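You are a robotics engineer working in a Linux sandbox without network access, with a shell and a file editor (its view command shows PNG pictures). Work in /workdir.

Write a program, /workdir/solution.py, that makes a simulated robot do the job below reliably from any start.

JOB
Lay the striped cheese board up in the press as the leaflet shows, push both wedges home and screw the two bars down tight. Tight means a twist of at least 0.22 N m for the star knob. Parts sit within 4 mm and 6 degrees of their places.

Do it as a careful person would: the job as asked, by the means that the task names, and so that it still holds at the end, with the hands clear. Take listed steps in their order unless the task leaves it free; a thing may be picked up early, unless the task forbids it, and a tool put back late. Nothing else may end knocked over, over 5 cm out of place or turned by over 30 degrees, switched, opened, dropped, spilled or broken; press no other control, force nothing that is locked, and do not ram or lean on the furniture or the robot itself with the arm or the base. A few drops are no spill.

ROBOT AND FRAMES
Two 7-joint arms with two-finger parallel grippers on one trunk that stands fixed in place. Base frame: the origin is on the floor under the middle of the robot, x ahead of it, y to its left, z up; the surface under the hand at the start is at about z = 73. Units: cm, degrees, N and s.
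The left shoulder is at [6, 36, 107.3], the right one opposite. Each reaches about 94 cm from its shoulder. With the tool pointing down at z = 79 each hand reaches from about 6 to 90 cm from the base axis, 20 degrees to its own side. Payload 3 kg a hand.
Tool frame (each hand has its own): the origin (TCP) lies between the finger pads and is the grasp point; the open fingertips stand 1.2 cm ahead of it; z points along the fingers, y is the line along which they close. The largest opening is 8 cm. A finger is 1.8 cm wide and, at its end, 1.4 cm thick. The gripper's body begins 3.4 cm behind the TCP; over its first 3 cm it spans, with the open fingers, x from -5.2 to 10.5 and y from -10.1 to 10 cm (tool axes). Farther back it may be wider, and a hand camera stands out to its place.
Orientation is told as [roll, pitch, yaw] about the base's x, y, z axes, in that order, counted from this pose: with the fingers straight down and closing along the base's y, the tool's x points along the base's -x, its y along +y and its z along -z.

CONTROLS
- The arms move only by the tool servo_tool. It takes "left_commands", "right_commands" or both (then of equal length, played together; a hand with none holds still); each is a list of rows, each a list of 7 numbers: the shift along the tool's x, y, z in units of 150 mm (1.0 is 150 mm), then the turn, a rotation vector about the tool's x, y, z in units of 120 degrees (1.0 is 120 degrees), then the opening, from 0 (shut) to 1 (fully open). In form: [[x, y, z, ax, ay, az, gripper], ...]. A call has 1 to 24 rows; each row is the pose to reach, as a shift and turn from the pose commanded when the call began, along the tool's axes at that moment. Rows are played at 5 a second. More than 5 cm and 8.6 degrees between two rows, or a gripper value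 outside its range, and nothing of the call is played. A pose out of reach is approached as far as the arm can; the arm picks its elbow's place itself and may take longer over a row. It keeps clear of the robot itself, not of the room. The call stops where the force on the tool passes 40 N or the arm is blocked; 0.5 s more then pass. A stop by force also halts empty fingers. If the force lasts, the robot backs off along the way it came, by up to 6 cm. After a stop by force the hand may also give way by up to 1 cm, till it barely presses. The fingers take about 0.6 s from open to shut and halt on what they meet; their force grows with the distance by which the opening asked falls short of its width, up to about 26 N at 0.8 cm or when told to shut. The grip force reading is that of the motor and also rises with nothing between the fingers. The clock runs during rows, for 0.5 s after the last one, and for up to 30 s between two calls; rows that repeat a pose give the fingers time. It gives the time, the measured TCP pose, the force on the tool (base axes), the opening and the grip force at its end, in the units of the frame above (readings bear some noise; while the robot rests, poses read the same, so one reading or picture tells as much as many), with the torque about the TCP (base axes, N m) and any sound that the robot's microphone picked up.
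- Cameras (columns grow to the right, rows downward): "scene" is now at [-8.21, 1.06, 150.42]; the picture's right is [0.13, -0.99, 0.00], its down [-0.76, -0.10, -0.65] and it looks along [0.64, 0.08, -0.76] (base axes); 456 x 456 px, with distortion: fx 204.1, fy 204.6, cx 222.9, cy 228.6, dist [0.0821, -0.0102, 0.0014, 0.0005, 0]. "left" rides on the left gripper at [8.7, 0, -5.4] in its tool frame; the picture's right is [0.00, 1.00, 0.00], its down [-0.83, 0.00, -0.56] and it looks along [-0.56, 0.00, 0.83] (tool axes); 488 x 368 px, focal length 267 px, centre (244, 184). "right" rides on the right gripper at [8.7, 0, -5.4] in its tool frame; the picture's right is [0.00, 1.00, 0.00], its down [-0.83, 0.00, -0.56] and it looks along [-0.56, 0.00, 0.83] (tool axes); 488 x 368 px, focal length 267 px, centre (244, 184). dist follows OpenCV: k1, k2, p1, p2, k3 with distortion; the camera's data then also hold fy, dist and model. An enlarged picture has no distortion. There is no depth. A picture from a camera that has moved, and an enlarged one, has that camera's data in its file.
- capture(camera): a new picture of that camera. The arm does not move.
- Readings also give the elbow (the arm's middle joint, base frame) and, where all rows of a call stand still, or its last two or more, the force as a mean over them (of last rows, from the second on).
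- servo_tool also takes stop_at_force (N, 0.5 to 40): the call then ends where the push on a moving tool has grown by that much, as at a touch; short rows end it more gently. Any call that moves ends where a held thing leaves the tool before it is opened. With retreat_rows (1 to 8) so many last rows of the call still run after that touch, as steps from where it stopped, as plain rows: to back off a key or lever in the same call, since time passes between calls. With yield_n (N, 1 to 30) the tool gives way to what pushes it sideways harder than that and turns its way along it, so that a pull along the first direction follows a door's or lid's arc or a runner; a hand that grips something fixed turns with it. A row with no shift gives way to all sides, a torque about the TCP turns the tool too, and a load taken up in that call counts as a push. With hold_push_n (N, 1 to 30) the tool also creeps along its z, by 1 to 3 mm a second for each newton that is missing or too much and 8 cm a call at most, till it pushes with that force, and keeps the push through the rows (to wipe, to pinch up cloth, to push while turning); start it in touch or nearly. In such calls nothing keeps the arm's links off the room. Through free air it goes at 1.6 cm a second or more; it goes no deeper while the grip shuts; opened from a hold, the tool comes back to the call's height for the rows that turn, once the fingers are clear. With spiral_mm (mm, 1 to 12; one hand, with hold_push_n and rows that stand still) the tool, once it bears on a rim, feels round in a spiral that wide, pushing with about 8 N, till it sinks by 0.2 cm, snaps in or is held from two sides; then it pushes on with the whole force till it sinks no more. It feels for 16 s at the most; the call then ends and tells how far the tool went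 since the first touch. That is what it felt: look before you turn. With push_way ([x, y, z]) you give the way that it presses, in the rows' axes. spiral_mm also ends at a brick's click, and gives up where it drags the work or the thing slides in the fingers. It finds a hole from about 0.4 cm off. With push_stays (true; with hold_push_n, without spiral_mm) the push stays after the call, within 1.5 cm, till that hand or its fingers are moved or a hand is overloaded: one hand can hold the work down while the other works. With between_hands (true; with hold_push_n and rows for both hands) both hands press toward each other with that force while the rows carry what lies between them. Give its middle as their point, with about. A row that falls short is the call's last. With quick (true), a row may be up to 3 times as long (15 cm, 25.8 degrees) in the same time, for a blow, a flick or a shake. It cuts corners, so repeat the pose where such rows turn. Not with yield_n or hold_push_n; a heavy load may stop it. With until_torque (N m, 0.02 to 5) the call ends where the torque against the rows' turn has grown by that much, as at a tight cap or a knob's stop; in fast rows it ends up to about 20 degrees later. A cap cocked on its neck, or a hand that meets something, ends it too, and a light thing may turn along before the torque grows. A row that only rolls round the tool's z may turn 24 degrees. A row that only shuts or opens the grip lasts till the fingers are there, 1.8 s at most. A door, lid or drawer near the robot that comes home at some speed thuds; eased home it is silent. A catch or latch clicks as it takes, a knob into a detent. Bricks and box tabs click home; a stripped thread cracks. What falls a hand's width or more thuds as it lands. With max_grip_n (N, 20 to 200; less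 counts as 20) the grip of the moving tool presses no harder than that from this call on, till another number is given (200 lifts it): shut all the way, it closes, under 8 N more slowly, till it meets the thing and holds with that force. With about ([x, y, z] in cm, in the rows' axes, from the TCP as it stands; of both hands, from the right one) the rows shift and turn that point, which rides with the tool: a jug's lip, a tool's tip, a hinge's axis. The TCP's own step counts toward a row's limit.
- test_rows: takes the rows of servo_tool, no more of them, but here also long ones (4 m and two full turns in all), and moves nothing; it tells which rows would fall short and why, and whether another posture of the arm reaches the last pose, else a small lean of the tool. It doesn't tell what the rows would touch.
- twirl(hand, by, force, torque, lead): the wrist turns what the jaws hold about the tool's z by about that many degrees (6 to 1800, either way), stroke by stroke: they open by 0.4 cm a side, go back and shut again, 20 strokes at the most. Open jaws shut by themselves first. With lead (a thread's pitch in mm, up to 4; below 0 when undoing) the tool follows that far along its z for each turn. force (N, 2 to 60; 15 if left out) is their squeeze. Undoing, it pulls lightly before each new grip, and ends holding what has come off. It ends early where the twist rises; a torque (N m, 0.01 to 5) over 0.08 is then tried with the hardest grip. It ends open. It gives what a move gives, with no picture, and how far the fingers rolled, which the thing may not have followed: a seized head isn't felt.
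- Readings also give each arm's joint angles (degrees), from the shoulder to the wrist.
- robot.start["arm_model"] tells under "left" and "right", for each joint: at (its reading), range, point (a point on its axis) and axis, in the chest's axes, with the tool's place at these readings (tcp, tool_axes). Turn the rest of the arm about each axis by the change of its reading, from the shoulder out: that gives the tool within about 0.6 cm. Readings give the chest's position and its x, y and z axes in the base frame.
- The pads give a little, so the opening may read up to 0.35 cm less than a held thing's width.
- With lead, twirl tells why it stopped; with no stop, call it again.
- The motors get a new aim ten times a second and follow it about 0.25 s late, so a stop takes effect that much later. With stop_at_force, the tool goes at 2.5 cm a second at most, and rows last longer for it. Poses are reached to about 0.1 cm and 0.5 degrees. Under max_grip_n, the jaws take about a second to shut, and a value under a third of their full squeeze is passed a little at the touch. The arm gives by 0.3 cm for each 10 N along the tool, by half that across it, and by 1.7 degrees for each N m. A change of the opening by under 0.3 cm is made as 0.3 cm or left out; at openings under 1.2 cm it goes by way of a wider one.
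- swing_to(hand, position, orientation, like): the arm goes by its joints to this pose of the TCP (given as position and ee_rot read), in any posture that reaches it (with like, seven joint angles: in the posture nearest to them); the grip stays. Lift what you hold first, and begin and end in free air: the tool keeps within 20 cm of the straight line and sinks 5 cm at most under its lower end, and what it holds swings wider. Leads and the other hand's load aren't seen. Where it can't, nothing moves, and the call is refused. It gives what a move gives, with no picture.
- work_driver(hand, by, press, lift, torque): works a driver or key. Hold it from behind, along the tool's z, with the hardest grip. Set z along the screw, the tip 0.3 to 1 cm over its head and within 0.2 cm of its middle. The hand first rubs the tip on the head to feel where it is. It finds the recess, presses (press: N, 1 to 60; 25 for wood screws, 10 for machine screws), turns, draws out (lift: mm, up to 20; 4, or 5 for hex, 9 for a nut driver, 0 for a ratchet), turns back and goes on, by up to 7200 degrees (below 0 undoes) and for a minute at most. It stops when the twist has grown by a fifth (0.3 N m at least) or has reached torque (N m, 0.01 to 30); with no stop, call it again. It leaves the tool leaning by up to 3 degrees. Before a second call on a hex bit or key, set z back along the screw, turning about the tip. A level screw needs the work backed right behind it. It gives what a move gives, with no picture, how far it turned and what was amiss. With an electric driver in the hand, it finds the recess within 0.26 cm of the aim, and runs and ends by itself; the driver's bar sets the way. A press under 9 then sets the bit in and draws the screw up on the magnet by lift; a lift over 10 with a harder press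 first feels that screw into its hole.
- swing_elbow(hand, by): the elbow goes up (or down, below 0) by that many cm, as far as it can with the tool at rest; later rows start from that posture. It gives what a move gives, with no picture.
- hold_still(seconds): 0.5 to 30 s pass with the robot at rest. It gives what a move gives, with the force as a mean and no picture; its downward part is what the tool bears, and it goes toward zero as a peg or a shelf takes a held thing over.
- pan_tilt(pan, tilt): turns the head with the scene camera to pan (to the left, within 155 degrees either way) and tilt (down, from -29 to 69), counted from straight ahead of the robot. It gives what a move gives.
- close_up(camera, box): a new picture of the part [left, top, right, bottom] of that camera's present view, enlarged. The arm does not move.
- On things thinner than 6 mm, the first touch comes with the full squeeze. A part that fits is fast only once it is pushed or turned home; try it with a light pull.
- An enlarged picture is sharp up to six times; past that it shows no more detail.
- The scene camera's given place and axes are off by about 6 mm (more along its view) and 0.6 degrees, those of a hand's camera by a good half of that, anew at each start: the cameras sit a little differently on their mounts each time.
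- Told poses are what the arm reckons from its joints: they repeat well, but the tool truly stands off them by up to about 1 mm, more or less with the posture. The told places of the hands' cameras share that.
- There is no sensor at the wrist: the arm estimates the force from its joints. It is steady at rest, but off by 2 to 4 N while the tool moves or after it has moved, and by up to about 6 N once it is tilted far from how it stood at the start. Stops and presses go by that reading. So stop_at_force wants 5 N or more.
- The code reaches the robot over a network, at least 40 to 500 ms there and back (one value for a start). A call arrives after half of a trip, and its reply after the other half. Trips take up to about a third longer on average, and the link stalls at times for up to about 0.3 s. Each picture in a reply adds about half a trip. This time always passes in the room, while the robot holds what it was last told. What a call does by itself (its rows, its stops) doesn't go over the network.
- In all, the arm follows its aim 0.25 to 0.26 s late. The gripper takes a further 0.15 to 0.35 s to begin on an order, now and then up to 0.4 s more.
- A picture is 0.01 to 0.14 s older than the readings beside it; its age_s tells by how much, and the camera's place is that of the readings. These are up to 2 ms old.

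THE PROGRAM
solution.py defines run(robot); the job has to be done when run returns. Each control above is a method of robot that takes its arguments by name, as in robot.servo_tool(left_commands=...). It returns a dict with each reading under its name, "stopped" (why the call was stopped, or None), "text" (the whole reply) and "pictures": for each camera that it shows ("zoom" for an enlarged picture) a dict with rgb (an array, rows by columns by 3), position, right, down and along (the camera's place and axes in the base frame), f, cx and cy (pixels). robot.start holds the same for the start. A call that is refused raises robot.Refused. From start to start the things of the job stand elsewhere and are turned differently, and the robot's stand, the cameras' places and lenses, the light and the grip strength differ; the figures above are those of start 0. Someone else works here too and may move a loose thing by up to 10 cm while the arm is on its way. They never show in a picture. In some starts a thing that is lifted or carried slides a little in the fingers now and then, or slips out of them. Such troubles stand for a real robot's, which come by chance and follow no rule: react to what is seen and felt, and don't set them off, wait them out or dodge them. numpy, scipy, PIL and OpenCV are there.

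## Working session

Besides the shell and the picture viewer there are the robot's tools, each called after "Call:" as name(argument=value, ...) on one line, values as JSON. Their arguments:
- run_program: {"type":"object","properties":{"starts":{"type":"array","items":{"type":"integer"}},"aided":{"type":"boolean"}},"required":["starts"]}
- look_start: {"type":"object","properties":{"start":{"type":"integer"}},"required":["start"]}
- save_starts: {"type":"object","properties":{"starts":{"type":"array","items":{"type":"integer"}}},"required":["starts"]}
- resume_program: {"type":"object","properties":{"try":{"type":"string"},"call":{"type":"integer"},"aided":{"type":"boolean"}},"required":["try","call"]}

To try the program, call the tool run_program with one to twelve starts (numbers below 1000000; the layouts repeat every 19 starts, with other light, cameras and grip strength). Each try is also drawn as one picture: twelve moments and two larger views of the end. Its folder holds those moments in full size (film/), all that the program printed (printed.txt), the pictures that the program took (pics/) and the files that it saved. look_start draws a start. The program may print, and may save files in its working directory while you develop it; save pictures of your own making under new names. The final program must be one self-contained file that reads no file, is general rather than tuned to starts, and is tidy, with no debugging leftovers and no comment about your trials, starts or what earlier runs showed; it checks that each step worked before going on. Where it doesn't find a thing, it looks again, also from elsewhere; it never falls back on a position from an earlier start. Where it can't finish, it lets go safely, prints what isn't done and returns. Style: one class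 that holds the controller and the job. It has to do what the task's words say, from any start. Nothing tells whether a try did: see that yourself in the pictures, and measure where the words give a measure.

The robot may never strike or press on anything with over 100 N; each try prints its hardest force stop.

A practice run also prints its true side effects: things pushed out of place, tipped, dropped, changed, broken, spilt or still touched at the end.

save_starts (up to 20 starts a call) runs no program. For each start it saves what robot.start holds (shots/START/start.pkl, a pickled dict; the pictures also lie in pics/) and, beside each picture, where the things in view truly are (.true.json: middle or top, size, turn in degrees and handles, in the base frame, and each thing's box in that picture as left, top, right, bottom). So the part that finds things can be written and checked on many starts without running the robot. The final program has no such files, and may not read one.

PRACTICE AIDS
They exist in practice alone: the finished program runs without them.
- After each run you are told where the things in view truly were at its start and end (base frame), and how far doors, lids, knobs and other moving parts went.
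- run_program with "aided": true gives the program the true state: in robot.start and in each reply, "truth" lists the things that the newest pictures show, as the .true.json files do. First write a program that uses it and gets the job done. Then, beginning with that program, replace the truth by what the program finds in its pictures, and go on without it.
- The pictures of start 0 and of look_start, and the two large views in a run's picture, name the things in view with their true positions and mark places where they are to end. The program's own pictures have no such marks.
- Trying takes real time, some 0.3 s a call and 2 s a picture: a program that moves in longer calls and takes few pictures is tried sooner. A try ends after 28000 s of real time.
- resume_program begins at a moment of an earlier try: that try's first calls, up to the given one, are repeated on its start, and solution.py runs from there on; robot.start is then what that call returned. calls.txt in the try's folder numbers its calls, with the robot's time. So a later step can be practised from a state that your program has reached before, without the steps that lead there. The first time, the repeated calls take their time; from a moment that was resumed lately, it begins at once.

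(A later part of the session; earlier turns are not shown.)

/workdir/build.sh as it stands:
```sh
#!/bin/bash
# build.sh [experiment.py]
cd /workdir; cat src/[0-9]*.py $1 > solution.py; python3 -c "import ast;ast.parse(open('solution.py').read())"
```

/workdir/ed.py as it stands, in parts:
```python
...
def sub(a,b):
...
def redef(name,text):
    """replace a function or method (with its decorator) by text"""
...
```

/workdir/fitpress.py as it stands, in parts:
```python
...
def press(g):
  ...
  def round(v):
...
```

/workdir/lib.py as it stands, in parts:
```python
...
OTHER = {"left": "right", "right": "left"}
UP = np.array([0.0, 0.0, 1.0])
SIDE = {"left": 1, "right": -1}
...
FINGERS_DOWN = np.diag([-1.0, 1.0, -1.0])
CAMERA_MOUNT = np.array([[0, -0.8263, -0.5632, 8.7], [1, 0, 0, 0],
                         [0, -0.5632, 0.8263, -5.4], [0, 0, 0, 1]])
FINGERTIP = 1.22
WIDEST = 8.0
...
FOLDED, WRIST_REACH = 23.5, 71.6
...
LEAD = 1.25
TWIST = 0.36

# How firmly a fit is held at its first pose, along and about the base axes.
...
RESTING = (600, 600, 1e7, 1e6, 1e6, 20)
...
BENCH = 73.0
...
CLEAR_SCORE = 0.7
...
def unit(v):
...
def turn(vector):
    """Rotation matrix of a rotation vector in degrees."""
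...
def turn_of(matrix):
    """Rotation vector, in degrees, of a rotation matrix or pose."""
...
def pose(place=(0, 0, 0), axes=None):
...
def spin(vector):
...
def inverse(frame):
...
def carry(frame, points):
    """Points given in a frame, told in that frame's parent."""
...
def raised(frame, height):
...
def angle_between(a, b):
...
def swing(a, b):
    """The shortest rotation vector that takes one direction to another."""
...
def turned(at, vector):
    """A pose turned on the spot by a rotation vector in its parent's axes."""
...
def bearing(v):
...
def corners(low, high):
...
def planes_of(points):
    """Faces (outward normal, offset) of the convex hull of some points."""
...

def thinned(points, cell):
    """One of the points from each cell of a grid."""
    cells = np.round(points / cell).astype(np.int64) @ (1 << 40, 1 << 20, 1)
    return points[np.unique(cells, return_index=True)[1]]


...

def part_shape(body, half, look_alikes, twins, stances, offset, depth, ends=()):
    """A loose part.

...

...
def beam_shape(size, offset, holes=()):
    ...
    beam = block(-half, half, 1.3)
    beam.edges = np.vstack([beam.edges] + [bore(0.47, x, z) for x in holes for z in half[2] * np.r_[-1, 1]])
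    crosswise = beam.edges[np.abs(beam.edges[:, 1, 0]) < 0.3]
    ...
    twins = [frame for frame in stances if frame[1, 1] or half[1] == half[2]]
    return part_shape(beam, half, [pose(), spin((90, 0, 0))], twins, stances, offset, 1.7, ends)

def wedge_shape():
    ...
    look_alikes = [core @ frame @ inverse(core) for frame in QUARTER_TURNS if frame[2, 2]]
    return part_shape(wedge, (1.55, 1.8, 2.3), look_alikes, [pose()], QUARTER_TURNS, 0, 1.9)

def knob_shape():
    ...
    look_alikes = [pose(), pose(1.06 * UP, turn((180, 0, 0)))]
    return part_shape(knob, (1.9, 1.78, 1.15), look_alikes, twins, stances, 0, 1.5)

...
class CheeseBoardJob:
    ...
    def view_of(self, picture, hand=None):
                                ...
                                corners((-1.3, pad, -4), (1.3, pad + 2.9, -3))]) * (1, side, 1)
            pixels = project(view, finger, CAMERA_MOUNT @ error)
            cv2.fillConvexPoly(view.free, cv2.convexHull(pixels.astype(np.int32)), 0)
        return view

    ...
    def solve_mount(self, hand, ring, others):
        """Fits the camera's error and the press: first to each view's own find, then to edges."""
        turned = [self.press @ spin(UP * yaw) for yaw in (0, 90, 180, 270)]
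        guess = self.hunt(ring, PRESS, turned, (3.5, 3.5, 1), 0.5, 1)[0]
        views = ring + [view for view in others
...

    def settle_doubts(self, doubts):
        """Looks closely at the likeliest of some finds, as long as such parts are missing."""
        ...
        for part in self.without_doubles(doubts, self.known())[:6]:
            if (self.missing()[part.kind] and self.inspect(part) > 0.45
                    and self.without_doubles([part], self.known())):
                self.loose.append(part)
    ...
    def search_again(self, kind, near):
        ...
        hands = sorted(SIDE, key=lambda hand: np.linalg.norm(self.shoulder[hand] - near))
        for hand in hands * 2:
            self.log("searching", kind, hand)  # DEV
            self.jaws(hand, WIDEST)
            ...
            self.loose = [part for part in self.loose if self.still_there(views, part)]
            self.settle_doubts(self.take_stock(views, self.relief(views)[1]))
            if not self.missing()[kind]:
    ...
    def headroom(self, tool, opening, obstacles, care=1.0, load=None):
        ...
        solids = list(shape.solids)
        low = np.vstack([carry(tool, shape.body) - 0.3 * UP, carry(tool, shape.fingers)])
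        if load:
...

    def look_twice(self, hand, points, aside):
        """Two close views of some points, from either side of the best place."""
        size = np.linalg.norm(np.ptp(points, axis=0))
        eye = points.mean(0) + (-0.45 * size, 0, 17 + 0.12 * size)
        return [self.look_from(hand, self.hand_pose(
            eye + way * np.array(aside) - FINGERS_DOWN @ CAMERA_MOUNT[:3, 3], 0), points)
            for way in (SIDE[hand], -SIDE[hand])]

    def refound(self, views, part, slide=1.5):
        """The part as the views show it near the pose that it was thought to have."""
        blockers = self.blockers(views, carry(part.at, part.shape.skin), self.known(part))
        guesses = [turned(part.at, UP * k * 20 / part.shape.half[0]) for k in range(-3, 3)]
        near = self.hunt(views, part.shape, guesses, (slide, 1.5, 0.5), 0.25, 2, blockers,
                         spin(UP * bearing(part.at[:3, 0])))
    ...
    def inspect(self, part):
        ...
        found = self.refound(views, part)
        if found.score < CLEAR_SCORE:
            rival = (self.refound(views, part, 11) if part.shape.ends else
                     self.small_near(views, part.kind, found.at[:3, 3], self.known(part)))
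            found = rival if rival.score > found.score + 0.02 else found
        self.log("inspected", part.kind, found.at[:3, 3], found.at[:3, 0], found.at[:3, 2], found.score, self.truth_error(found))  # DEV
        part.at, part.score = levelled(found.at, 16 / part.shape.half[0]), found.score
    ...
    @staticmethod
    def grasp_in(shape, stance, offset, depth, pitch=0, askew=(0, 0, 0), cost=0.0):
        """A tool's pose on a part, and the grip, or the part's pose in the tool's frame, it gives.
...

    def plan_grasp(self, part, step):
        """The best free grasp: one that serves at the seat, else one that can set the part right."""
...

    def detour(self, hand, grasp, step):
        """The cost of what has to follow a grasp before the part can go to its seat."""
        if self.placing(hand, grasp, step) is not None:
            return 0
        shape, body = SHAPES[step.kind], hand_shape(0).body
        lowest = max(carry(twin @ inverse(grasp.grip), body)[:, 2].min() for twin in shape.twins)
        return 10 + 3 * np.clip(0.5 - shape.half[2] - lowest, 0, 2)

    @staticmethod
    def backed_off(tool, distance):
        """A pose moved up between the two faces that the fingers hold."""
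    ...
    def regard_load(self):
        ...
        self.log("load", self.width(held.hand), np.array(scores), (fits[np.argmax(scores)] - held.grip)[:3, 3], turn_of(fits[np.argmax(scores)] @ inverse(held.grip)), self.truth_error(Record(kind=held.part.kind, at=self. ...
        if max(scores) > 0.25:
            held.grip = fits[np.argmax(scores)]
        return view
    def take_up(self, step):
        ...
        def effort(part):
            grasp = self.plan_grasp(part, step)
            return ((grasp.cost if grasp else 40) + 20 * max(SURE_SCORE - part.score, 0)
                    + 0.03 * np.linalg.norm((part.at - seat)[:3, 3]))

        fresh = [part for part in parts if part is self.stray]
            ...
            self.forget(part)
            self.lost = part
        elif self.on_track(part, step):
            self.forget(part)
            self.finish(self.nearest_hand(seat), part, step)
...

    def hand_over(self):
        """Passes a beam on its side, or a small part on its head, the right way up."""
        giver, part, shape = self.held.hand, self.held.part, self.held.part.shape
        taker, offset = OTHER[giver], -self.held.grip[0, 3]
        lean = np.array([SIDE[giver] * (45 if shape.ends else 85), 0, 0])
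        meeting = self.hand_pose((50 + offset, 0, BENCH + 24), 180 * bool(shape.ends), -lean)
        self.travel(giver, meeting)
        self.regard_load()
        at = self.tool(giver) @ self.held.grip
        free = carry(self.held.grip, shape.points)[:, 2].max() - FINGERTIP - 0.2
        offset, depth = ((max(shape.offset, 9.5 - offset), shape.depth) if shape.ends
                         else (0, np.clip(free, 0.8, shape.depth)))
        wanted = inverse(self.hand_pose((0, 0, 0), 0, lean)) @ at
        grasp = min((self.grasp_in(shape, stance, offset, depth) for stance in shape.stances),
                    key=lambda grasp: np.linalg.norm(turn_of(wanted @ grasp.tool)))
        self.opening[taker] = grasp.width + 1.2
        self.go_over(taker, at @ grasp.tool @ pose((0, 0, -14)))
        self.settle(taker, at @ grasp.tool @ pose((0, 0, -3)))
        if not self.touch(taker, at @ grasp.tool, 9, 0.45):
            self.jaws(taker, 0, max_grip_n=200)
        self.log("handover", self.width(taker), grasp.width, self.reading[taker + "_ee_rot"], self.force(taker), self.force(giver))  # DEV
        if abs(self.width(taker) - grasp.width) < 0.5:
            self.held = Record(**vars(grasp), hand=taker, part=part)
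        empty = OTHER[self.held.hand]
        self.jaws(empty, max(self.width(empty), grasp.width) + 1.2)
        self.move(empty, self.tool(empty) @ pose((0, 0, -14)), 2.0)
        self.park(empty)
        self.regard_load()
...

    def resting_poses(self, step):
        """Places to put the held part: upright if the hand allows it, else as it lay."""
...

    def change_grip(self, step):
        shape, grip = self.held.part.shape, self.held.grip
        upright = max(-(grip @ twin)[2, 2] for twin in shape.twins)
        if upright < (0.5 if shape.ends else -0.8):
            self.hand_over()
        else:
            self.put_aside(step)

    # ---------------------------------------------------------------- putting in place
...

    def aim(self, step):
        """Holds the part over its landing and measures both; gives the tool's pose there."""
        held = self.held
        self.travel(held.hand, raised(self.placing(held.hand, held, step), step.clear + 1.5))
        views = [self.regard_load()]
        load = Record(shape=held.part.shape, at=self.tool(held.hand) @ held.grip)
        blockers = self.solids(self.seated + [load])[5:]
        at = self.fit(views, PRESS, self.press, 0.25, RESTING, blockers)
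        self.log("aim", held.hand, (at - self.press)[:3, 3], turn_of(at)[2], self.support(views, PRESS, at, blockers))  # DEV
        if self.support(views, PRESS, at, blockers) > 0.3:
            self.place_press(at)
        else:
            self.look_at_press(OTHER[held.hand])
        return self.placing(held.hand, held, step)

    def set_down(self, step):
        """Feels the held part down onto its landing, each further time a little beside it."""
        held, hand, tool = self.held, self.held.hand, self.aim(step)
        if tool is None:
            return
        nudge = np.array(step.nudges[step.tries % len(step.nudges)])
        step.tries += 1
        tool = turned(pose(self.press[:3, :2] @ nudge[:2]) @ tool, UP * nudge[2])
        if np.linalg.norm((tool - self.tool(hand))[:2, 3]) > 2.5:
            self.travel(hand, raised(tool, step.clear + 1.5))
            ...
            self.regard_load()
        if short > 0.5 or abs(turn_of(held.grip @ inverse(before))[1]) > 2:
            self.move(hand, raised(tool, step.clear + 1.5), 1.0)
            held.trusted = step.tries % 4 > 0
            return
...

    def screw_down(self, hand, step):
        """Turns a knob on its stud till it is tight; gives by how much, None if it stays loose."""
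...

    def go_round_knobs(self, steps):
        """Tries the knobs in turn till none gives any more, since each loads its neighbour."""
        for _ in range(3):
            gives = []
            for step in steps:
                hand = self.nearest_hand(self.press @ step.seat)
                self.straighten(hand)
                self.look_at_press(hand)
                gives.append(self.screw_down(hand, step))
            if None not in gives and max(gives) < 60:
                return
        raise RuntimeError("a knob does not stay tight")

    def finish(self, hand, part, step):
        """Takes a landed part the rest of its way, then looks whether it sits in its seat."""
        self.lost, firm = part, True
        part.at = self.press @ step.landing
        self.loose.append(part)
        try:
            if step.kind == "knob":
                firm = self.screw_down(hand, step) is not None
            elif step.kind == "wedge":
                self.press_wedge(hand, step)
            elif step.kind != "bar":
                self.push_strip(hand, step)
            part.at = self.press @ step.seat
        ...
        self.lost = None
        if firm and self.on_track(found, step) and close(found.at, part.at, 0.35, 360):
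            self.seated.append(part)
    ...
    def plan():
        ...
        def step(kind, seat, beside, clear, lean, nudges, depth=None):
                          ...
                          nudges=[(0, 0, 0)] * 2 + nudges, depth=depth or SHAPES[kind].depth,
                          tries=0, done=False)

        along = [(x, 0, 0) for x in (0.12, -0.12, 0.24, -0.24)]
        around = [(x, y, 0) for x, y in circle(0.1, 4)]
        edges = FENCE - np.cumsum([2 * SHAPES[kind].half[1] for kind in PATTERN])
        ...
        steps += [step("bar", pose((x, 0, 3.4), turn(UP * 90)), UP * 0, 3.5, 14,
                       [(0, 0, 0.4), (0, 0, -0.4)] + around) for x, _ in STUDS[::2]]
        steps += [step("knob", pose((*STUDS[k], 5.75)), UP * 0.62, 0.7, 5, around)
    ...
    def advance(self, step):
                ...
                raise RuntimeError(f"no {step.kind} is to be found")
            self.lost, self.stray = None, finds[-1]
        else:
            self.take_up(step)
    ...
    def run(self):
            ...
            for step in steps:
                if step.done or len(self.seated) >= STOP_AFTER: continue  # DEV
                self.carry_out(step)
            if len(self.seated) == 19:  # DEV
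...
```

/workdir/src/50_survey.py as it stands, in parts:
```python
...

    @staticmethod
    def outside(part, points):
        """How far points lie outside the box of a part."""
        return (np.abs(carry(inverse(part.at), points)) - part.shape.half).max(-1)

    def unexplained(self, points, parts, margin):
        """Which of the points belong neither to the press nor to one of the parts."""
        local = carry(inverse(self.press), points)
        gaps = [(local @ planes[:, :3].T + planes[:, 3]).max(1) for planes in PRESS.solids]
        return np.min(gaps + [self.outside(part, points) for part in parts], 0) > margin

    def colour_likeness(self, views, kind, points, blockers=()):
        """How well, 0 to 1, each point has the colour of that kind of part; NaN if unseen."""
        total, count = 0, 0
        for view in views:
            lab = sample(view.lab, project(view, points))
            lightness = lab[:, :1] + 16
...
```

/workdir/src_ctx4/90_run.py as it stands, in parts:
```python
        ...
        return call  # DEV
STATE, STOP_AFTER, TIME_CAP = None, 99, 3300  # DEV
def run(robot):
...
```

```bash
cd /workdir && cat > p4.py <<'E'
from ed import *
# ---- shapes
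redef('part_shape','''
def part_shape(body, half, look_alikes, twins, stances, ups, offset, depth, ends=()):
    """A loose part.

    In its look-alike poses it is hard to tell from itself, in its twin poses it serves as well.
    A stance is a frame in which it can be taken from above, across y. It lies still with any of
    its ups pointing up. The offset and depth tell how far from its middle and how far below its
    top the fingertips should take it.
    """
    edges = body.edges[:, 0]
    skin = thinned(np.vstack([body.points, edges, edges * (1, 0, 1), edges * (1, 1, 0)]), 0.5)
    return Record(**vars(body), skin=skin, hull=planes_of(corners(-np.array(half), half)),
                  half=np.array(half), look_alikes=look_alikes, twins=twins, stances=stances,
                  ups=ups, offset=offset, depth=depth, ends=ends)
''')
sub('''    return part_shape(beam, half, [pose(), spin((90, 0, 0))], twins, stances, offset, 1.7, ends)''',
'''    ups = [frame[:3, 2] for frame in stances]
    look_alikes = [pose(), spin((90, 0, 0))]
    return part_shape(beam, half, look_alikes, twins, stances, ups, offset, 1.7, ends)''')
sub('''    beam.edges = np.vstack([beam.edges] + [bore(0.47, x, z) for x in holes for z in half[2] * np.r_[-1, 1]])''',
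'''    mouths = [bore(0.47, x, z) for x in holes for z in (-half[2], half[2])]
    beam.edges = np.vstack([beam.edges] + mouths)''')
sub('''    return part_shape(wedge, (1.55, 1.8, 2.3), look_alikes, [pose()], QUARTER_TURNS, 0, 1.9)''',
'''    ups = [-face[:3] for face in wedge.solids[0] if np.abs(face[:3]).max() > 0.95]
    return part_shape(wedge, (1.55, 1.8, 2.3), look_alikes, [pose()], QUARTER_TURNS, ups, 0, 1.9)''')
sub('''    return part_shape(knob, (1.9, 1.78, 1.15), look_alikes, twins, stances, 0, 1.5)''',
'''    ups = [UP, -UP] + [turn(UP * yaw) @ turn((roll, 0, 0)) @ UP
                       for roll in (51, 85) for yaw in range(0, 360, 30)]
    return part_shape(knob, (1.9, 1.78, 1.15), look_alikes, twins, stances, ups, 0, 1.5)''')
sub('TWIST = 0.36\n','RUN_DOWN = 1480\nTWIST = 0.36\n')
# ---- seeing
sub('''            pixels = project(view, finger, CAMERA_MOUNT @ error)
            cv2.fillConvexPoly(view.free, cv2.convexHull(pixels.astype(np.int32)), 0)
''','''            mask_out(view, project(view, finger, CAMERA_MOUNT @ error))
''')
sub('''


def thinned(points''','''

def mask_out(view, pixels):
    cv2.fillConvexPoly(view.free, cv2.convexHull(pixels.astype(np.int32)), 0)


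def thinned(points''')
# ---- stock
sub('def settle_doubts(self, doubts):','def settle_doubts(self, doubts, least=0.45):')
sub('self.inspect(part) > 0.45\n','self.inspect(part) > least\n')
sub('        for hand in hands * 2:\n','        for hand, least in zip(hands * 2, (0.45, 0.45, 0.4, 0.4)):\n')
sub('self.relief(views)[1]))','self.relief(views)[1]), least)')
# ---- room
sub('''carry(tool, shape.body) - 0.3 * UP, carry(tool, shape.fingers)])''','''carry(tool, shape.body) - 0.3 * UP, carry(tool, shape.fingers) + 0.15 * UP])''')
# ---- pick
redef('look_twice','''
    def look_twice(self, hand, points, aside):
        """Two close views of some points, from either side of a place with a free line of sight."""
        def blocked(eye):
            gaps = self.clutter[:, None] - np.linspace(points.mean(0), eye, 12)[2:]
            return np.any((np.linalg.norm(gaps[..., :2], axis=2) < 1.3) & (gaps[..., 2] > 0))

        size = np.linalg.norm(np.ptp(points, axis=0))
        pairs = [[points.mean(0) + (-0.45 * size, shift, 17 + 0.12 * size) + way * np.array(aside)
                  for way in (SIDE[hand], -SIDE[hand])] for shift in (0, 4, -4, 8, -8, 11, -11)]
        return [self.look_from(hand, pose(eye, FINGERS_DOWN) @ pose(-CAMERA_MOUNT[:3, 3]), points)
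                for eye in min(pairs, key=lambda pair: sum(map(blocked, pair)))]
''')
sub('''        if found.score < CLEAR_SCORE:
            rival = (self.refound(views, part, 11) if part.shape.ends else
                     self.small_near(views, part.kind, found.at[:3, 3], self.known(part)))
            found = rival if rival.score > found.score + 0.02 else found
''','''        for enough in (CLEAR_SCORE,) if part.shape.ends else (CLEAR_SCORE, 0.5):
            if found.score < enough:
                rival = (self.refound(views, part, 11) if part.shape.ends else
                         self.small_near(views, part.kind, found.at[:3, 3], self.known(part)))
                found = rival if rival.score > found.score + 0.02 else found
''')
redef('grasp_in','''
    @staticmethod
    def grasp_in(shape, stance, offset, depth, pitch=0, askew=(0, 0, 0), aside=0, cost=0.0):
        """A tool's pose on a part, and the grip, or the part's pose in the tool's frame, it gives.

        The tool may come askew and off-centre, since the closing jaws draw the part square.
        """
        points = carry(inverse(stance), shape.points)
        middle, width = (points[:, 1].min() + points[:, 1].max()) / 2, np.ptp(points[:, 1])
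        top = points[np.abs(points[:, 1] - middle) > 0.3 * width, 2].max()
        tool = (stance @ pose((-offset, middle, top - depth / 2)) @ spin((0, pitch, 0))
                @ pose(UP * (FINGERTIP - depth / 2), FINGERS_DOWN))
        return Record(grip=inverse(tool), width=width, depth=depth, cost=cost,
                      tool=turned(tool, stance[:3, :3] @ askew) @ pose((0, aside, 0)),
                      trusted=not aside and (shape is not KNOB or abs(askew[0]) < 6))
''')
redef('grasps','''
    def grasps(self, part, depth, draws=0):
        """Ways to take a part from above, the plainest first: the usual ones, or some at random."""
        shape, found = part.shape, []
        if shape.ends:
            skews, offsets, pitches, cants = (0,), (0, -1.5, 1.5, -3.5, 3, 5.5), (0, 12), (0,)
        else:
            skews, offsets, pitches = (0, -15, 15, -30, 30), (0,), (0, 12, 24, 35, 44, 52)
            cants = (0, -16, 16, -27, 27)
        stances = [stance for stance in shape.stances if (part.at @ stance)[2, 2] > 0.68]
        for stance in stances:
            roll = np.degrees(np.arctan2(*(part.at @ stance)[2, 1:3]))
            ways = itertools.product(
                skews, offsets, {min(depth, deep) for deep in (depth, 1.15, 0.75, 0.3)},
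                cants if abs(roll) < 10 else (0, 0.35 * roll, 0.7 * roll, roll),
                {way * pitch for pitch in pitches for way in (-1, 1)}, [0])
            if draws:
                ways = self.chance.uniform((-30, -0.7, 0.3, -32, -58, -1.7),
                                           (30, 0.7, depth, 32, 58, 1.7), (draws // len(stances), 6))
            for skew, offset, deep, cant, pitch, aside in ways:
                cost = (0.5 * abs(offset) + 2 * abs(aside) + 4 * (depth - deep) + 0.15 * abs(skew)
                        + abs(pitch) * (0.3 if shape.ends else 0.05) + (cant / 12) ** 2
                        + abs(cant - roll) * (0.05 if shape.ends else 0.3)
                        + part.misses * self.chance.uniform(0, 4))
                if deep > 0.7 or abs(pitch) > 30:
                    found.append((stance, shape.offset + offset, deep, pitch,
                                  (cant - roll, 0, skew), aside, cost))
        return (self.grasp_in(shape, *way) for way in sorted(found, key=lambda way: way[-1]))
''')
redef('plan_grasp','''
    def plan_grasp(self, part, step, draws=0, best=None):
        """The best free grasp: one that serves at the seat, else one that can right the part."""
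        obstacles = self.obstacles(part.at[:3, 3], 34, part)
        hands = [self.nearest_hand(part.at), OTHER[self.nearest_hand(part.at)]]
        wide = 1.0 if part.shape.ends else 1.4
        for grasp, hand in ((g, h) for g in self.grasps(part, step.depth, draws) for h in hands):
            tool = part.at @ grasp.tool
            if best and best.cost < grasp.cost:
                break
            span = grasp.width if part.shape.ends else self.span(part.shape, inverse(grasp.tool))
            if span > WIDEST - 0.5 or not self.comfortable(hand, tool):
                continue
            ways = [Record(opening=min(span + gap, WIDEST), care=care, toll=toll)
                    for gap, care, toll in ((0.5, 0.4, 4), (wide, 1.0, 1), (wide, 2.2, 0))]
            free = list(itertools.takewhile(
                lambda way: self.headroom(tool, way.opening, obstacles, way.care) > 0, ways))
            if not free:
                continue
            grasp = Record(**vars(grasp), hand=hand, part=part, opening=free[-1].opening)
            grasp.cost += (free[-1].toll + (hand != hands[0]) + self.detour(hand, grasp, step)
                           + 2 * max(self.stretch(hand, tool) + 1.5 - WRIST_REACH, 0)
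                           + self.winding(hand, tool) / 400)
            if not best or grasp.cost < best.cost:
                best = grasp
        return best
''')
redef('detour','''
    def detour(self, hand, grasp, step):
        """The cost of what has to follow a grasp before the part can go to its seat."""
        if self.placing(hand, grasp, step) is not None:
            return 0
        shape, body = SHAPES[step.kind], hand_shape(0).body
        tool = min((twin @ inverse(grasp.grip) for twin in shape.twins), key=lambda at: at[2, 2])
        return (10 + 3 * np.clip(0.5 - shape.half[2] - carry(tool, body)[:, 2].min(), 0, 2)
                + 0.15 * max(angle_between(tool[:3, 2], -UP) - 40, 0))
''')
sub('''        if max(scores) > 0.25:
''','''        if max(scores) > (0.25 if shape.ends else 0.33):
''')
sub('''grasp.cost if grasp else 40)''','''grasp.cost if grasp else 60)''')
sub('''            grasp = self.plan_grasp(part, step)
            if grasp is None or''','''            grasp = self.plan_grasp(part, step)
            if not part.shape.ends and (grasp is None or grasp.cost > 20):
                grasp = self.plan_grasp(part, step, 12000, grasp)
            if grasp is None or''')
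# ---- regrip
redef('drag','''
    def way_out(self, hand, part):
        """The level direction in which a part best gets into the open and within reach."""
        skin = carry(part.at, part.shape.skin)
        others = self.obstacles(part.at[:3, 3], 200, part).points
        fixed = np.vstack([self.ground, self.clutter, carry(self.press, PRESS.skin)]
                          + [carry(other.at, other.shape.skin) for other in self.seated])
        trees = [(cKDTree(points[points[:, 2] > skin[:, 2].min() + height, :2]), enough, weight)
                 for points, height, enough, weight in (
                     (fixed, 0.7, 3, 1.0), (others, 0.7, 3, 0.3), (others, 6, 12, 0.3))]

        def openness(points):
            reach = np.linalg.norm((points.mean(0) - self.shoulder[hand])[:2])
            return (sum(weight * np.minimum(tree.query(points[:, :2])[0], enough).mean()
                        for tree, enough, weight in trees)
                    + 0.5 * self.ground_at(points)[1].mean() - 0.3 * max(reach - 76, 0))

        return max(np.insert(circle(1, 24), 2, 0, 1),
                   key=lambda way: sum(openness(skin + way * k) for k in (1, 2, 3, 4.5)))

    def dragging(self, hand, part, way):
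        """The pose and opening with which a fingertip bears on a part, with room to draw it."""
        skin, obstacles = carry(part.at, part.shape.skin), self.obstacles(part.at[:3, 3], 34, part)
        top = skin[:, 2].max()
        if part.shape.ends:
            spot = part.at[:3, 3] + 0.3 * way + UP * (np.abs(part.at[2, 1:3]) @ part.shape.half[1:])
        else:
            spot = np.r_[skin[skin[:, 2] > top - 0.7, :2].mean(0), top] - 0.6 * way
        outward, best = unit(np.cross(UP, self.shoulder[hand] - spot)), None
        for lean, yaw, (opening, pieces) in itertools.product(
                (0, 15, 28, 37, 45), range(0, 360, 10), ((0, (0, 2)), (WIDEST, (0,)), (WIDEST, (2,)))):
            tool = self.hand_pose((0, 0, 0), yaw, outward * lean)
            tips = carry(tool, np.vstack([hand_shape(opening).solids[k][0] for k in pieces]))
            low = tips[:, 2].min()
            tool[:3, 3] = spot - np.r_[tips[tips[:, 2] < low + 0.15, :2].mean(0), low]
            if self.comfortable(hand, tool):
                rooms = [min(self.headroom(pose(way * k) @ tool, opening, obstacles, care) + 0.25 * k
                             for k in (0, 4.5)) for care in (0.6, 1.3, 2.2)]
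                merit = (np.clip(rooms, (-9, -2, -2), 0.5) @ (3, 0.5, 0.2) - lean / 100
                         - 0.1 * bool(opening) - abs(tool[2, 1]) - self.winding(hand, tool) / 1000
                         - 0.3 * max(self.stretch(hand, tool) + 1.5 - WRIST_REACH, 0))
                if rooms[0] > -0.6 and (not best or merit > best.merit):
                    best = Record(tool=tool, opening=opening, merit=merit)
        return best

    def drag(self, part):
        """Draws a hemmed-in part into the open with a fingertip on its top."""
        hand = self.nearest_hand(part.at)
        way = self.way_out(hand, part)
        plan = self.dragging(hand, part, way)
        if plan is None:
            raise InterruptedError(f"a {part.kind} lies where no hand can get at it")
        self.log("drag", part.kind, way, plan.merit, plan.opening, self.heading(hand, plan.tool)[:2])  # DEV
        self.opening[hand] = plan.opening
        self.travel(hand, raised(plan.tool, 3))
        self.touch(hand, raised(plan.tool, -1.5), 5, 0.2)
        start = self.tool(hand)
        stroke = np.r_[0, 0:4.6:0.35, 4.2:2.2:-0.35] if part.shape.ends else np.r_[0, 0:5.5:0.3]
        self.play(hand, [pose(way * k) @ start for k in stroke],
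                  hold_push_n=7, push_way=(-start[2, :3]).tolist())
        self.log("dragged", (self.tool(hand) - plan.tool)[:3, 3], (start - plan.tool)[2, 3], self.force(hand), self.reading["stopped"])  # DEV
        self.move(hand, raised(self.tool(hand), 3), 1.0)
        part.at, part.misses = pose(way * 0.8 * stroke[-1]) @ part.at, 0
''')
redef('hand_over','''
    def hand_over(self):
        """Passes a beam that lay on its side to the other hand, which takes it the right way up."""
        giver, part, shape = self.held.hand, self.held.part, self.held.part.shape
        taker, offset = OTHER[giver], -self.held.grip[0, 3]
        lean = np.array([SIDE[giver] * 45, 0, 0])
        self.travel(giver, self.hand_pose((50 + offset, 0, BENCH + 24), 180, -lean))
        self.regard_load()
        at = self.tool(giver) @ self.held.grip
        wanted = inverse(self.hand_pose((0, 0, 0), 0, lean)) @ at
        grasp = min((self.grasp_in(shape, stance, max(shape.offset, 9.5 - offset), shape.depth)
                     for stance in shape.stances),
                    key=lambda grasp: np.linalg.norm(turn_of(wanted @ grasp.tool)))
        self.opening[taker] = grasp.width + 1.2
        self.go_over(taker, at @ grasp.tool @ pose((0, 0, -14)))
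        self.settle(taker, at @ grasp.tool @ pose((0, 0, -3)))
        if not self.touch(taker, at @ grasp.tool, 9, 0.45):
            self.jaws(taker, 0, max_grip_n=200)
        self.log("handover", self.width(taker), grasp.width, self.reading[taker + "_ee_rot"], self.force(taker), self.force(giver))  # DEV
        if abs(self.width(taker) - grasp.width) < 0.5:
            self.held = Record(**vars(grasp), hand=taker, part=part)
        empty = OTHER[self.held.hand]
        self.jaws(empty, max(self.width(empty), grasp.width) + 1.2)
        self.move(empty, self.tool(empty) @ pose((0, 0, -14)), 2.0)
        self.park(empty)
        self.regard_load()
''')
redef('resting_poses','''
    def ways_to_rest(self):
        """Axes of the tool that lay the held part still on level ground; the most upright first."""
        shape, grip, ways = self.held.part.shape, self.held.grip, []
        for up, ease in itertools.product(shape.ups, (0, 6, 12)):
            lean = swing(FINGERS_DOWN @ grip[:3, :3] @ up, UP)
            angle = angle_between(grip[:3, :3] @ up, -UP) - ease
            tool = self.hand_pose((0, 0, 0), 0, unit(lean) * angle)
            spare = (carry(tool, hand_shape(0).body)[:, 2].min()
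                     - carry(tool @ grip, shape.points)[:, 2].min())
            if 0 <= angle < 58 and spare > 0.35:
                tilt = min(angle_between(twin[:3, 2], up) for twin in shape.twins)
                ways.append((tilt + ease + 0.3 * angle - 4 * min(spare, 1.5), tool))
        return [tool for _, tool in sorted(ways, key=lambda way: way[0])] + [pose(axes=FINGERS_DOWN)]

    def resting_poses(self, step):
        """Places to put the held part down where the hand that is to seat it can take it."""
        held, seat = self.held, self.press @ step.seat
        shoulders = np.array([self.shoulder[hand] for hand in (held.hand, self.nearest_hand(seat))])
        near = shoulders.mean(0) * (1, 0.7, 0) + (52, 0, BENCH)

        def strain(tool):
            along = abs((tool @ held.grip)[:3, 0] @ seat[:3, 0]) * bool(held.part.shape.ends)
            return self.winding(held.hand, pose(near) @ tool) / 150 - along - 2 * tool[0, 2]

        for way in self.ways_to_rest():
            for tool in sorted((turned(way, UP * yaw) for yaw in range(0, 360, 30)), key=strain):
                spots = [at for at in self.free_spots(held.part.shape, (tool @ held.grip)[:3, :3], near)
                         if np.all(np.abs(np.linalg.norm((shoulders - at[:3, 3])[:, :2], axis=1) - 56) < 19)
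                         and self.comfortable(held.hand, at @ inverse(held.grip))]
                yield from spots[:25]
''')
redef('change_grip','''
    def change_grip(self, step):
        shape, grip = self.held.part.shape, self.held.grip
        if shape.ends and max(-(grip @ twin)[2, 2] for twin in shape.twins) < 0.5:
            self.hand_over()
        else:
            self.put_aside(step)
''')
# ---- job
redef('aim','''
    def aim(self, step):
        """Holds the part near its landing and measures both; gives the tool's pose there."""
        held, views = self.held, []
        above = raised(self.placing(held.hand, held, step), step.clear + 1.5)
        for aside in (-4.5, 4.5) if step.kind == "bar" else (0,):
            self.travel(held.hand, self.within_reach(held.hand, pose(aside * above[:3, 1]) @ above, 0))
            views.append(self.regard_load())
            load = carry(self.tool(held.hand) @ held.grip, 1.06 * held.part.shape.skin)
            ahead = carry(inverse(views[-1].camera), load)[:, 2] > 1
            mask_out(views[-1], project(views[-1], load[ahead]))
        blockers = self.solids(self.seated)[5:]
        fits = [self.fit(views, PRESS, at, 0.25, RESTING, blockers) for at in [self.press]
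                + self.hunt(views, PRESS, [self.press], (0.5, 0.5, 0), 0.1, 1, blockers)]
        at = max(fits, key=lambda at: self.support(views, PRESS, at, blockers) + 0.03 * (at is fits[0]))
        self.log("aim", held.hand, (at - self.press)[:3, 3], turn_of(at)[2], self.support(views, PRESS, at, blockers), at is fits[0])  # DEV
        if self.support(views, PRESS, at, blockers) > 0.3:
            self.place_press(at)
        else:
            self.look_at_press(OTHER[held.hand])
        return self.placing(held.hand, held, step)
''')
sub('''        if short > 0.5 or abs(turn_of(held.grip @ inverse(before))[1]) > 2:
            self.move(hand, raised(tool, step.clear + 1.5), 1.0)
''','''        if (short > 0.5 or abs(turn_of(held.grip @ inverse(before))[1]) > 2
                or step.kind == "knob" and not self.start_thread(hand)):
            self.move(hand, raised(self.tool(hand), step.clear + 1.5 - short), 1.0)
''')
sub('''        if np.linalg.norm((tool - self.tool(hand))[:2, 3]) > 2.5:''','''        if np.linalg.norm((tool - self.tool(hand))[:2, 3]) > 1.5:''')
redef('screw_down','''
    def start_thread(self, hand):
        """Turns the held knob a little way down its stud; True if it then withstands a pull."""
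        start = self.tool(hand)
        axis = pose((start @ self.held.grip)[:3, 3])
        self.play(hand, [axis @ spin(-UP * angle) @ inverse(axis) @ start
                         for angle in (0, *range(0, 121, 8))], hold_push_n=5)
        self.log("started", (self.tool(hand) - start)[:3, 3], self.force(hand), self.reading["stopped"])  # DEV
        self.move(hand, raised(self.tool(hand), 0.15), 0.1)
        start = self.tool(hand); self.log("eased", self.force(hand))  # DEV
        holds = self.touch(hand, raised(self.tool(hand), 0.7), 6, 0.07)
        self.log("pulled", holds, (self.tool(hand) - start)[:3, 3], self.force(hand), self.reading["stopped"])  # DEV
        return holds and self.width(hand) > 3

    def screw(self, hand, angle):
        """Turns the knob between the fingers and leaves it; gives by how much if it came tight."""
        self.held, rolled = None, 0
        for _ in range(4):
            self.reading = self.robot.twirl(hand=hand, by=min(angle - rolled, 1000), force=15,
                                            torque=TWIST, lead=LEAD)
            rolled += self.reading["fingers rolled"]
            self.log("twirl", self.reading["fingers rolled"], carry(inverse(self.press), self.tool(hand)[:3, 3]), self.reading[hand + "_joint angles"][2], self.reading["stopped"])  # DEV
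            if self.reading["stopped"] or rolled > angle - 40:
                break
        tight = "torque" in (self.reading["stopped"] or "")
        self.jaws(hand, 5.4)
        self.move(hand, raised(self.tool(hand), 4), 1.0)
        return rolled if tight else None

    def tighten(self, step):
        """Takes a knob on its stud by two flats and turns it tight; gives by how much it went."""
        hand, part = self.nearest_hand(self.press @ step.seat), step.part
        self.straighten(hand)
        part.at = pose((self.press @ step.seat)[:3, 3])
        if self.inspect(part) < 0.3 or not self.on_track(part, step):
            self.look_at_press(hand)
            part.at = self.press @ step.seat
        tool = min((self.hand_pose(np.r_[part.at[:2, 3], (self.press @ step.seat)[2, 3] + 0.8],
                                   bearing(part.at[:3, 0]) + yaw) for yaw in range(0, 360, 60)),
                   key=lambda tool: self.winding(hand, tool))
        self.opening[hand] = 5.4
        self.travel(hand, raised(tool, 3.5))
        self.settle(hand, raised(tool, 3))
        self.touch(hand, tool, 7, 0.45)
        if self.tool(hand)[2, 3] > tool[2, 3] + 0.6:
            self.move(hand, raised(tool, 4), 1.0)
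            raise InterruptedError("the fingers find no room round a knob")
        return self.screw(hand, 2 * RUN_DOWN)
''')
redef('go_round_knobs','''
    def go_round_knobs(self, steps):
        """Tightens the knobs in turn till none gives any more, since each loads its neighbour."""
        firm = 0
        for step in steps * 6:
            try:
                give = self.tighten(step)
            except (InterruptedError, self.robot.Refused) as trouble:
                print(f"Trying again: {trouble}")
                give = None
            firm = firm + 1 if give is not None and give < 45 else 0
            if firm == len(steps):
                return
        raise RuntimeError("a knob does not stay tight")
''')
sub('''        self.lost, firm = part, True
''','''        self.lost = part
''')
sub('''            if step.kind == "knob":
                firm = self.screw_down(hand, step) is not None
            elif step.kind == "wedge":
                self.press_wedge(hand, step)
            elif step.kind != "bar":
''','''            if step.kind == "knob" and self.held:
                self.screw(hand, RUN_DOWN)
            elif step.kind == "knob":
                self.tighten(step)
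            elif step.kind == "wedge":
                self.press_wedge(hand, step)
            elif step.kind != "bar":
''')
sub('''        self.lost = part
        part.at = self.press @ step.landing
''','''        self.lost = step.part = part
        part.at = self.press @ step.landing
''')
sub('if firm and self.on_track(','if self.on_track(')
sub('tries=0, done=False)','tries=0, part=None, done=False)')
sub('''[(0, 0, 0.4), (0, 0, -0.4)] + around) for x''','''[(0, 0, 0.4), (0, 0, -0.4)] + around) for x''')
sub('''        around = [(x, y, 0) for x, y in circle(0.1, 4)]''','''        around = [(x, y, 0) for radius in (0.1, 0.2) for x, y in circle(radius, 4)[[0, 2, 1, 3]]]''')
sub('''            self.lost, self.stray = None, finds[-1]
''','''            self.lost, self.stray = None, max(finds, key=lambda part: part.at[2, 3])
            if self.stray.at[2, 3] < self.press[2, 3]:
                self.stray = None
''')
sub('''                if step.done or len(self.seated) >= STOP_AFTER: continue  # DEV
''','''                if step.done or len(self.seated) >= STOP_AFTER or not WANTED(self, step): continue  # DEV
''')
sub('''STATE, STOP_AFTER, TIME_CAP = None, 99, 3300  # DEV''','''STATE, STOP_AFTER, TIME_CAP, WANTED = None, 99, 3300, lambda job, step: True  # DEV''')
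E
python3 p4.py && ./build.sh && python3 lint.py; cat lint.py; ls runs
```

```text
SHADOW solve_mount turned
unused ['__init__']
long [494, 622, 785, 970, 1014, 1067, 1161, 1182, 1316, 1486, 1492, 1576, 1590, 1591, 1665, 1673]
import ast,builtins,sys
src=open('solution.py').read(); t=ast.parse(src)
cls=[n for n in t.body if isinstance(n,ast.ClassDef)][0]
M={f.name:f for f in cls.body if isinstance(f,ast.FunctionDef)}; F={f.name:f for f in t.body if isinstance(f,ast.FunctionDef)}
attrs={n.attr for n in ast.walk(cls) if isinstance(n,ast.Attribute) and isinstance(n.ctx,ast.Store)}
def chk(c,f,skip):
    a=[x.arg for x in f.args.args][skip:]
    if any(isinstance(x,ast.Starred) for x in c.args): return
    n=len(c.args)+sum(k.arg in a for k in c.keywords)
    if n<len(a)-len(f.args.defaults) or len(c.args)>len(a) and not f.args.vararg: print('ARGS',c.lineno,f.name)
used=set()
for c in ast.walk(t):
    if isinstance(c,ast.Attribute):
        used.add(c.attr)
        if isinstance(c.value,ast.Name) and c.value.id=='self' and c.attr not in M and c.attr not in attrs and c.lineno<cls.end_lineno: print('ATTR',c.lineno,c.attr)
    if isinstance(c,ast.Name) and isinstance(c.ctx,ast.Load): used.add(c.id)
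    if isinstance(c,ast.Call):
        if isinstance(c.func,ast.Attribute) and getattr(c.func.value,'id','')=='self' and c.func.attr in M: chk(c,M[c.func.attr],0 if M[c.func.attr].decorator_list else 1)
        if isinstance(c.func,ast.Name) and c.func.id in F: chk(c,F[c.func.id],0)
G={n.id for s in t.body if not isinstance(s,(ast.FunctionDef,ast.ClassDef)) for n in ast.walk(s) if isinstance(n,ast.Name) and isinstance(n.ctx,ast.Store)}|{(a.asname or a.name) for s in t.body if isinstance(s,(ast.Import,ast.ImportFrom)) for a in s.names}
for f in list(M.values())+list(F.values()):
    loc={n.id for n in ast.walk(f) if isinstance(n,ast.Name) and isinstance(n.ctx,ast.Store)}|{n.arg for n in ast.walk(f) if isinstance(n,ast.arg)}|{n.name for n in ast.walk(f) if isinstance(n,(ast.FunctionDef,ast.ExceptHandler))}|{a.name for n in ast.walk(f) if isinstance(n,ast.Import) for a in n.names}
    for n in ast.walk(f):
        if isinstance(n,ast.Name) and n.id not in loc|G|set(F)|set(dir(builtins))|{cls.name,'Spy'}: print('NAME',n.lineno,n.id)
    for n in (loc-{f.name})&set(F): print('SHADOW',f.name,n)
print('unused',[n for n in list(M)+list(F)+list(G) if n not in used])
print('long',[i+1 for i,l in enumerate(src.split('\n')) if len(l)>100 and 'DEV' not in l])
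002_start0
003_start0
004_start3
005_start3
006_start3
007_start3
008_start3
009_start3
010_start3
011_start0
011_start13
011_start2
012_start1
012_start14
012_start15
012_start17
012_start4
012_start5
012_start6
012_start7
012_start8
012_start9
014_start19
014_start21
014_start28
014_start32
014_start33
014_start34
015_start32
016_start32
017_start3
018_start16
018_start3
018_start4
018_start5
018_start7
018_start8
019_start3
020_start1
020_start10
020_start11
020_start12
020_start16
020_start17
020_start18
020_start3
020_start4
020_start6
020_start8
020_start9
021_start1
021_start10
021_start11
021_start12
021_start17
021_start18
021_start6
021_start9
```

```bash
cd /workdir && cat > p5.py <<'E'
from ed import *
sub('- along - 2 * tool[0, 2]','- along + abs(tool[0, 2])')
redef('look_from','''
    def hover(self, hand, tool):
        """Goes as near to a pose as the hand can safely get."""
        tool = self.within_reach(hand, tool)
        room = self.headroom(tool, self.opening[hand], self.obstacles(tool[:3, 3], 20), 2)
        self.travel(hand, raised(tool, max(2.4 - room, 0)))

    def look_from(self, hand, eye, points):
        """An enlarged view of some points from about that place."""
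        self.opening[hand] = WIDEST
        self.hover(hand, pose(eye, FINGERS_DOWN) @ pose(-CAMERA_MOUNT[:3, 3]))
        return self.picture(hand, points)
''')
sub('''        return [self.look_from(hand, pose(eye, FINGERS_DOWN) @ pose(-CAMERA_MOUNT[:3, 3]), points)
''','''        return [self.look_from(hand, eye, points)
''')
sub('''            self.travel(held.hand, self.within_reach(held.hand, pose(aside * above[:3, 1]) @ above, 0))
''','''            go = self.hover if aside else self.travel
            go(held.hand, above @ pose((0, aside, 0)))
''')
sub('''        turned = [self.press @ spin(UP * yaw) for yaw in (0, 90, 180, 270)]
        guess = self.hunt(ring, PRESS, turned,''','''        guesses = [self.press @ spin(UP * yaw) for yaw in (0, 90, 180, 270)]
        guess = self.hunt(ring, PRESS, guesses,''')
E
python3 p5.py; cat > t13.py <<'E'
from off import *
def chain(j,p,step,g='plan',quiet=True):
    for rep in range(5):
        t=time.time(); g=j.plan_grasp(p,step)
        if not p.shape.ends and (g is None or g.cost>20): g=j.plan_grasp(p,step,12000,g)
        if not g:
            h=j.nearest_hand(p.at); w=j.way_out(h,p); d=j.dragging(h,p,w)
            print('  DRAG',p.kind,p.at[:3,3],w,d and (round(d.merit,2),d.opening,round(j.heading(h,d.tool)[0]),j.heading(h,d.tool)[1].round()),'%.1fs'%(time.time()-t))
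            if not d: return
            p.at=pose(w*(2 if p.shape.ends else 5))@p.at; continue
        y,l,_=j.heading(g.hand,p.at@g.tool)
        if g.cost>2.5 or rep or not quiet: print('  ',p.kind,p.at[:3,3].round(1),g.hand,'cost %.1f yaw %.0f'%(g.cost,y),l[:2].round(),g.grip[:3,3],'o %.1f d %.1f %.1fs'%(g.opening,g.depth,time.time()-t),'' if g.trusted else 'untrusted')
        if j.placing(g.hand,g,step) is not None: return
        if p.shape.ends and max(-(g.grip @ twin)[2, 2] for twin in p.shape.twins) < 0.5: print('      handover'); return
        j.held=g; t=time.time()
        for at in j.resting_poses(step):
            if j.headroom(at@inverse(g.grip),g.width+1,j.obstacles(at[:3,3],34))>0: break
        else: print('      NO ROOM'); return
        print('      aside',at[:3,3].round(1),'tilt %.0f'%angle_between(at[:3,2],UP),'%.0f'%j.heading(g.hand,at@inverse(g.grip))[0],j.heading(g.hand,at@inverse(g.grip))[1][:2].round(),'%.1fs'%(time.time()-t))
        up=max(p.shape.ups,key=lambda u:at[2,:3]@u); p.at=turned(at,swing(at[:3,:3]@up,UP)); j.held=None
if __name__=='__main__':
  for run in sys.argv[1:]:
    j=load3(run); steps=j.plan(); print(run)
    for step in steps:
        P=[p for p in j.loose if p.kind==step.kind]
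        if not P: print('  none',step.kind); continue
        G=[j.plan_grasp(p,step) for p in P]; k=np.argmin([g.cost+.03*np.linalg.norm((p.at-j.press@step.seat)[:3,3]) if g else 60 for g,p in zip(G,P)]); g,p=G[k],P[k]
        j.loose=[q for q in j.loose if q is not p]; chain(j,p,step)
        p.at=j.press@step.seat; j.seated.append(p)
E
cat > t40.py <<'E'
from t13 import *
for run,k,kind,c,R in [('runs/021_start18',18,'knob',(56.7,17.13,75.2),turn((180,0,0))),('runs/021_start10',18,'knob',(91.2,34.7,75.2),turn((180,0,0))),('runs/021_start10',18,'knob',(40,-26,74.1),turn((180,0,0))),('runs/021_start1',16,'knob',(67,-22,75.3),turn((180,0,0))),
  ('runs/021_start9',18,'knob',(94.55,37.3,75.77),turn(UP*172)@turn((51,0,0))),('runs/021_start9',18,'knob',(89,37.3,75.77),turn(UP*-90)@turn((51,0,0))),('runs/021_start9',11,'wedge',(50,-25,76.5),turn((180,0,0))),('runs/021_start9',11,'wedge',(50,-25,76),turn((90,0,0)))]:
    j=state(run,k); print(run); p=part(kind,pose(c,R)); j.loose=[q for q in j.loose if np.linalg.norm(q.at[:3,3]-c)>8]
    chain(j,p,j.plan()[k],quiet=False)
E
python3 t40.py
```

```text
runs/021_start18
   knob [56.7 17.1 75.2] left cost 43.2 yaw 90 [-44.  -0.] [ 0.16 -0.    0.9 ] o 6.1 d 0.3 34.5s 
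      aside [ 50.  -24.   76.3] tilt 97 -90 [-39.   0.] 0.1s
   knob [ 50.  -24.   76.3] right cost 13.2 yaw 90 [39. -0.] [0.39 0.   0.87] o 5.0 d 1.5 6.8s 
      aside [ 50.  -28.   75.4] tilt 0 90 [-46.   0.] 0.1s
   knob [ 50.  -28.   75.4] right cost 0.1 yaw 30 [ 0. -0.] [-0.  -0.   0.7] o 5.0 d 1.5 0.1s 
runs/021_start10
   knob [91.2 34.7 75.2] left cost 36.9 yaw -180 [ -0. -44.] [0.32 0.   0.52] o 5.0 d 0.8 6.1s 
      aside [38.  -6.  74.2] tilt 174 -90 [38. -0.] 1.2s
   knob [38.  -6.  74.2] right cost 36.5 yaw 90 [-35.   0.] [0.26 0.   0.47] o 5.0 d 0.8 20.6s 
      aside [ 60.  -28.   75.4] tilt 174 90 [-29.   0.] 1.1s
   knob [ 60.  -28.   75.4] right cost 36.7 yaw -30 [18. 30.] [0.26 0.   0.47] o 5.0 d 0.8 14.3s 
      aside [ 60.  -28.   75.4] tilt 174 90 [-29.  -0.] 1.3s
   knob [ 60.  -28.   75.4] right cost 36.7 yaw -30 [17. 30.] [0.26 0.   0.47] o 5.0 d 0.8 19.6s 
      aside [ 60.  -28.   75.4] tilt 174 90 [-29.  -0.] 1.6s
   knob [ 60.  -28.   75.4] right cost 36.7 yaw -30 [18. 30.] [0.26 0.   0.47] o 5.0 d 0.8 19.7s 
      aside [ 60.  -28.   75.4] tilt 174 90 [-29.   0.] 1.5s
runs/021_start10
   knob [ 40.  -26.   74.1] right cost 37.4 yaw 60 [-38.  22.] [ 0.16 -0.    0.9 ] o 5.0 d 0.3 16.2s 
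      aside [ 60.  -26.   76.4] tilt 97 90 [39. -0.] 0.1s
   knob [ 60.  -26.   76.4] right cost 22.2 yaw 90 [-19.  -0.] [-0.23 -0.    0.98] o 5.0 d 1.5 16.9s 
      aside [ 60.  -28.   75.8] tilt 51 60 [13. -8.] 0.1s
   knob [ 60.  -28.   75.8] right cost 16.4 yaw 60 [-11.   6.] [-0.44 -0.    0.81] o 5.0 d 1.5 0.9s 
      aside [ 60.  -28.   75.5] tilt 6 90 [32. -0.] 0.1s
   knob [ 60.  -28.   75.5] right cost 0.1 yaw 90 [-0.  0.] [ 0.  -0.   0.7] o 5.0 d 1.5 0.1s 
runs/021_start1
   knob [ 67.  -22.   75.3] right cost 37.6 yaw 60 [-21.  12.] [ 0.19 -0.    0.43] o 5.0 d 0.8 12.7s 
      aside [ 62.  -28.   75.2] tilt 180 -90 [24. -0.] 0.5s
   knob [ 62.  -28.   75.2] right cost 37.5 yaw 90 [-44.   0.] [0.16 0.   0.9 ] o 5.0 d 0.3 11.6s 
      aside [ 60.  -22.   76.3] tilt 97 90 [39. -0.] 0.1s
   knob [ 60.  -22.   76.3] right cost 17.4 yaw 90 [-47.   0.] [-0.58  0.    1.1 ] o 5.0 d 1.1 6.6s 
      aside [ 62.  -24.   75.5] tilt 6 90 [32.  0.] 0.1s
   knob [ 62.  -24.   75.5] right cost 0.1 yaw 30 [-0.  0.] [-0.  -0.   0.7] o 5.0 d 1.5 0.0s 
runs/021_start9
   knob [94.6 37.3 75.8] left cost 37.8 yaw -100 [ -3. -29.] [0.38 0.   2.07] o 6.1 d 0.6 2.2s untrusted
      aside [34.  10.  74.1] tilt 0 -90 [52. -0.] 0.1s
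   knob [34.  10.  74.1] left cost 0.1 yaw -60 [-0. -0.] [ 0.  -0.   0.7] o 5.0 d 1.5 0.0s 
runs/021_start9
   knob [89.  37.3 75.8] left cost 20.5 yaw -8 [-17. -17.] [ 0.62 -0.    1.26] o 5.6 d 1.2 1.6s untrusted
      aside [42.  16.  74.1] tilt 0 -90 [33. -0.] 0.0s
   knob [42.  16.  74.1] left cost 0.1 yaw -120 [0. 0.] [0.  0.  0.7] o 5.0 d 1.5 0.0s 
runs/021_start9
   wedge [ 50.  -25.   76.5] right cost 31.9 yaw -0 [-0. 52.] [-1.06  0.    1.1 ] o 5.0 d 1.9 25.2s 
      aside [ 62.  -22.   76.1] tilt 96 90 [32. -0.] 0.1s
   wedge [ 62.  -22.   76.1] right cost 14.4 yaw 90 [-52.   0.] [-0.47  0.    0.64] o 5.0 d 1.9 4.2s 
      aside [ 54.  -22.   76.7] tilt 6 90 [32. -0.] 0.1s
   wedge [ 54.  -22.   76.7] right cost 0.1 yaw 90 [-0.  0.] [0.   0.   1.62] o 5.0 d 1.9 0.0s 
runs/021_start9
   wedge [ 50. -25.  76.] right cost 17.7 yaw -90 [52. -0.] [-0.67  0.    0.79] o 3.6 d 1.9 7.0s 
      aside [ 60.  -22.   76.7] tilt 6 90 [32. -0.] 0.1s
   wedge [ 60.  -22.   76.7] right cost 0.1 yaw 0 [-0.  0.] [0.   0.   1.62] o 5.0 d 1.9 0.0s 
```

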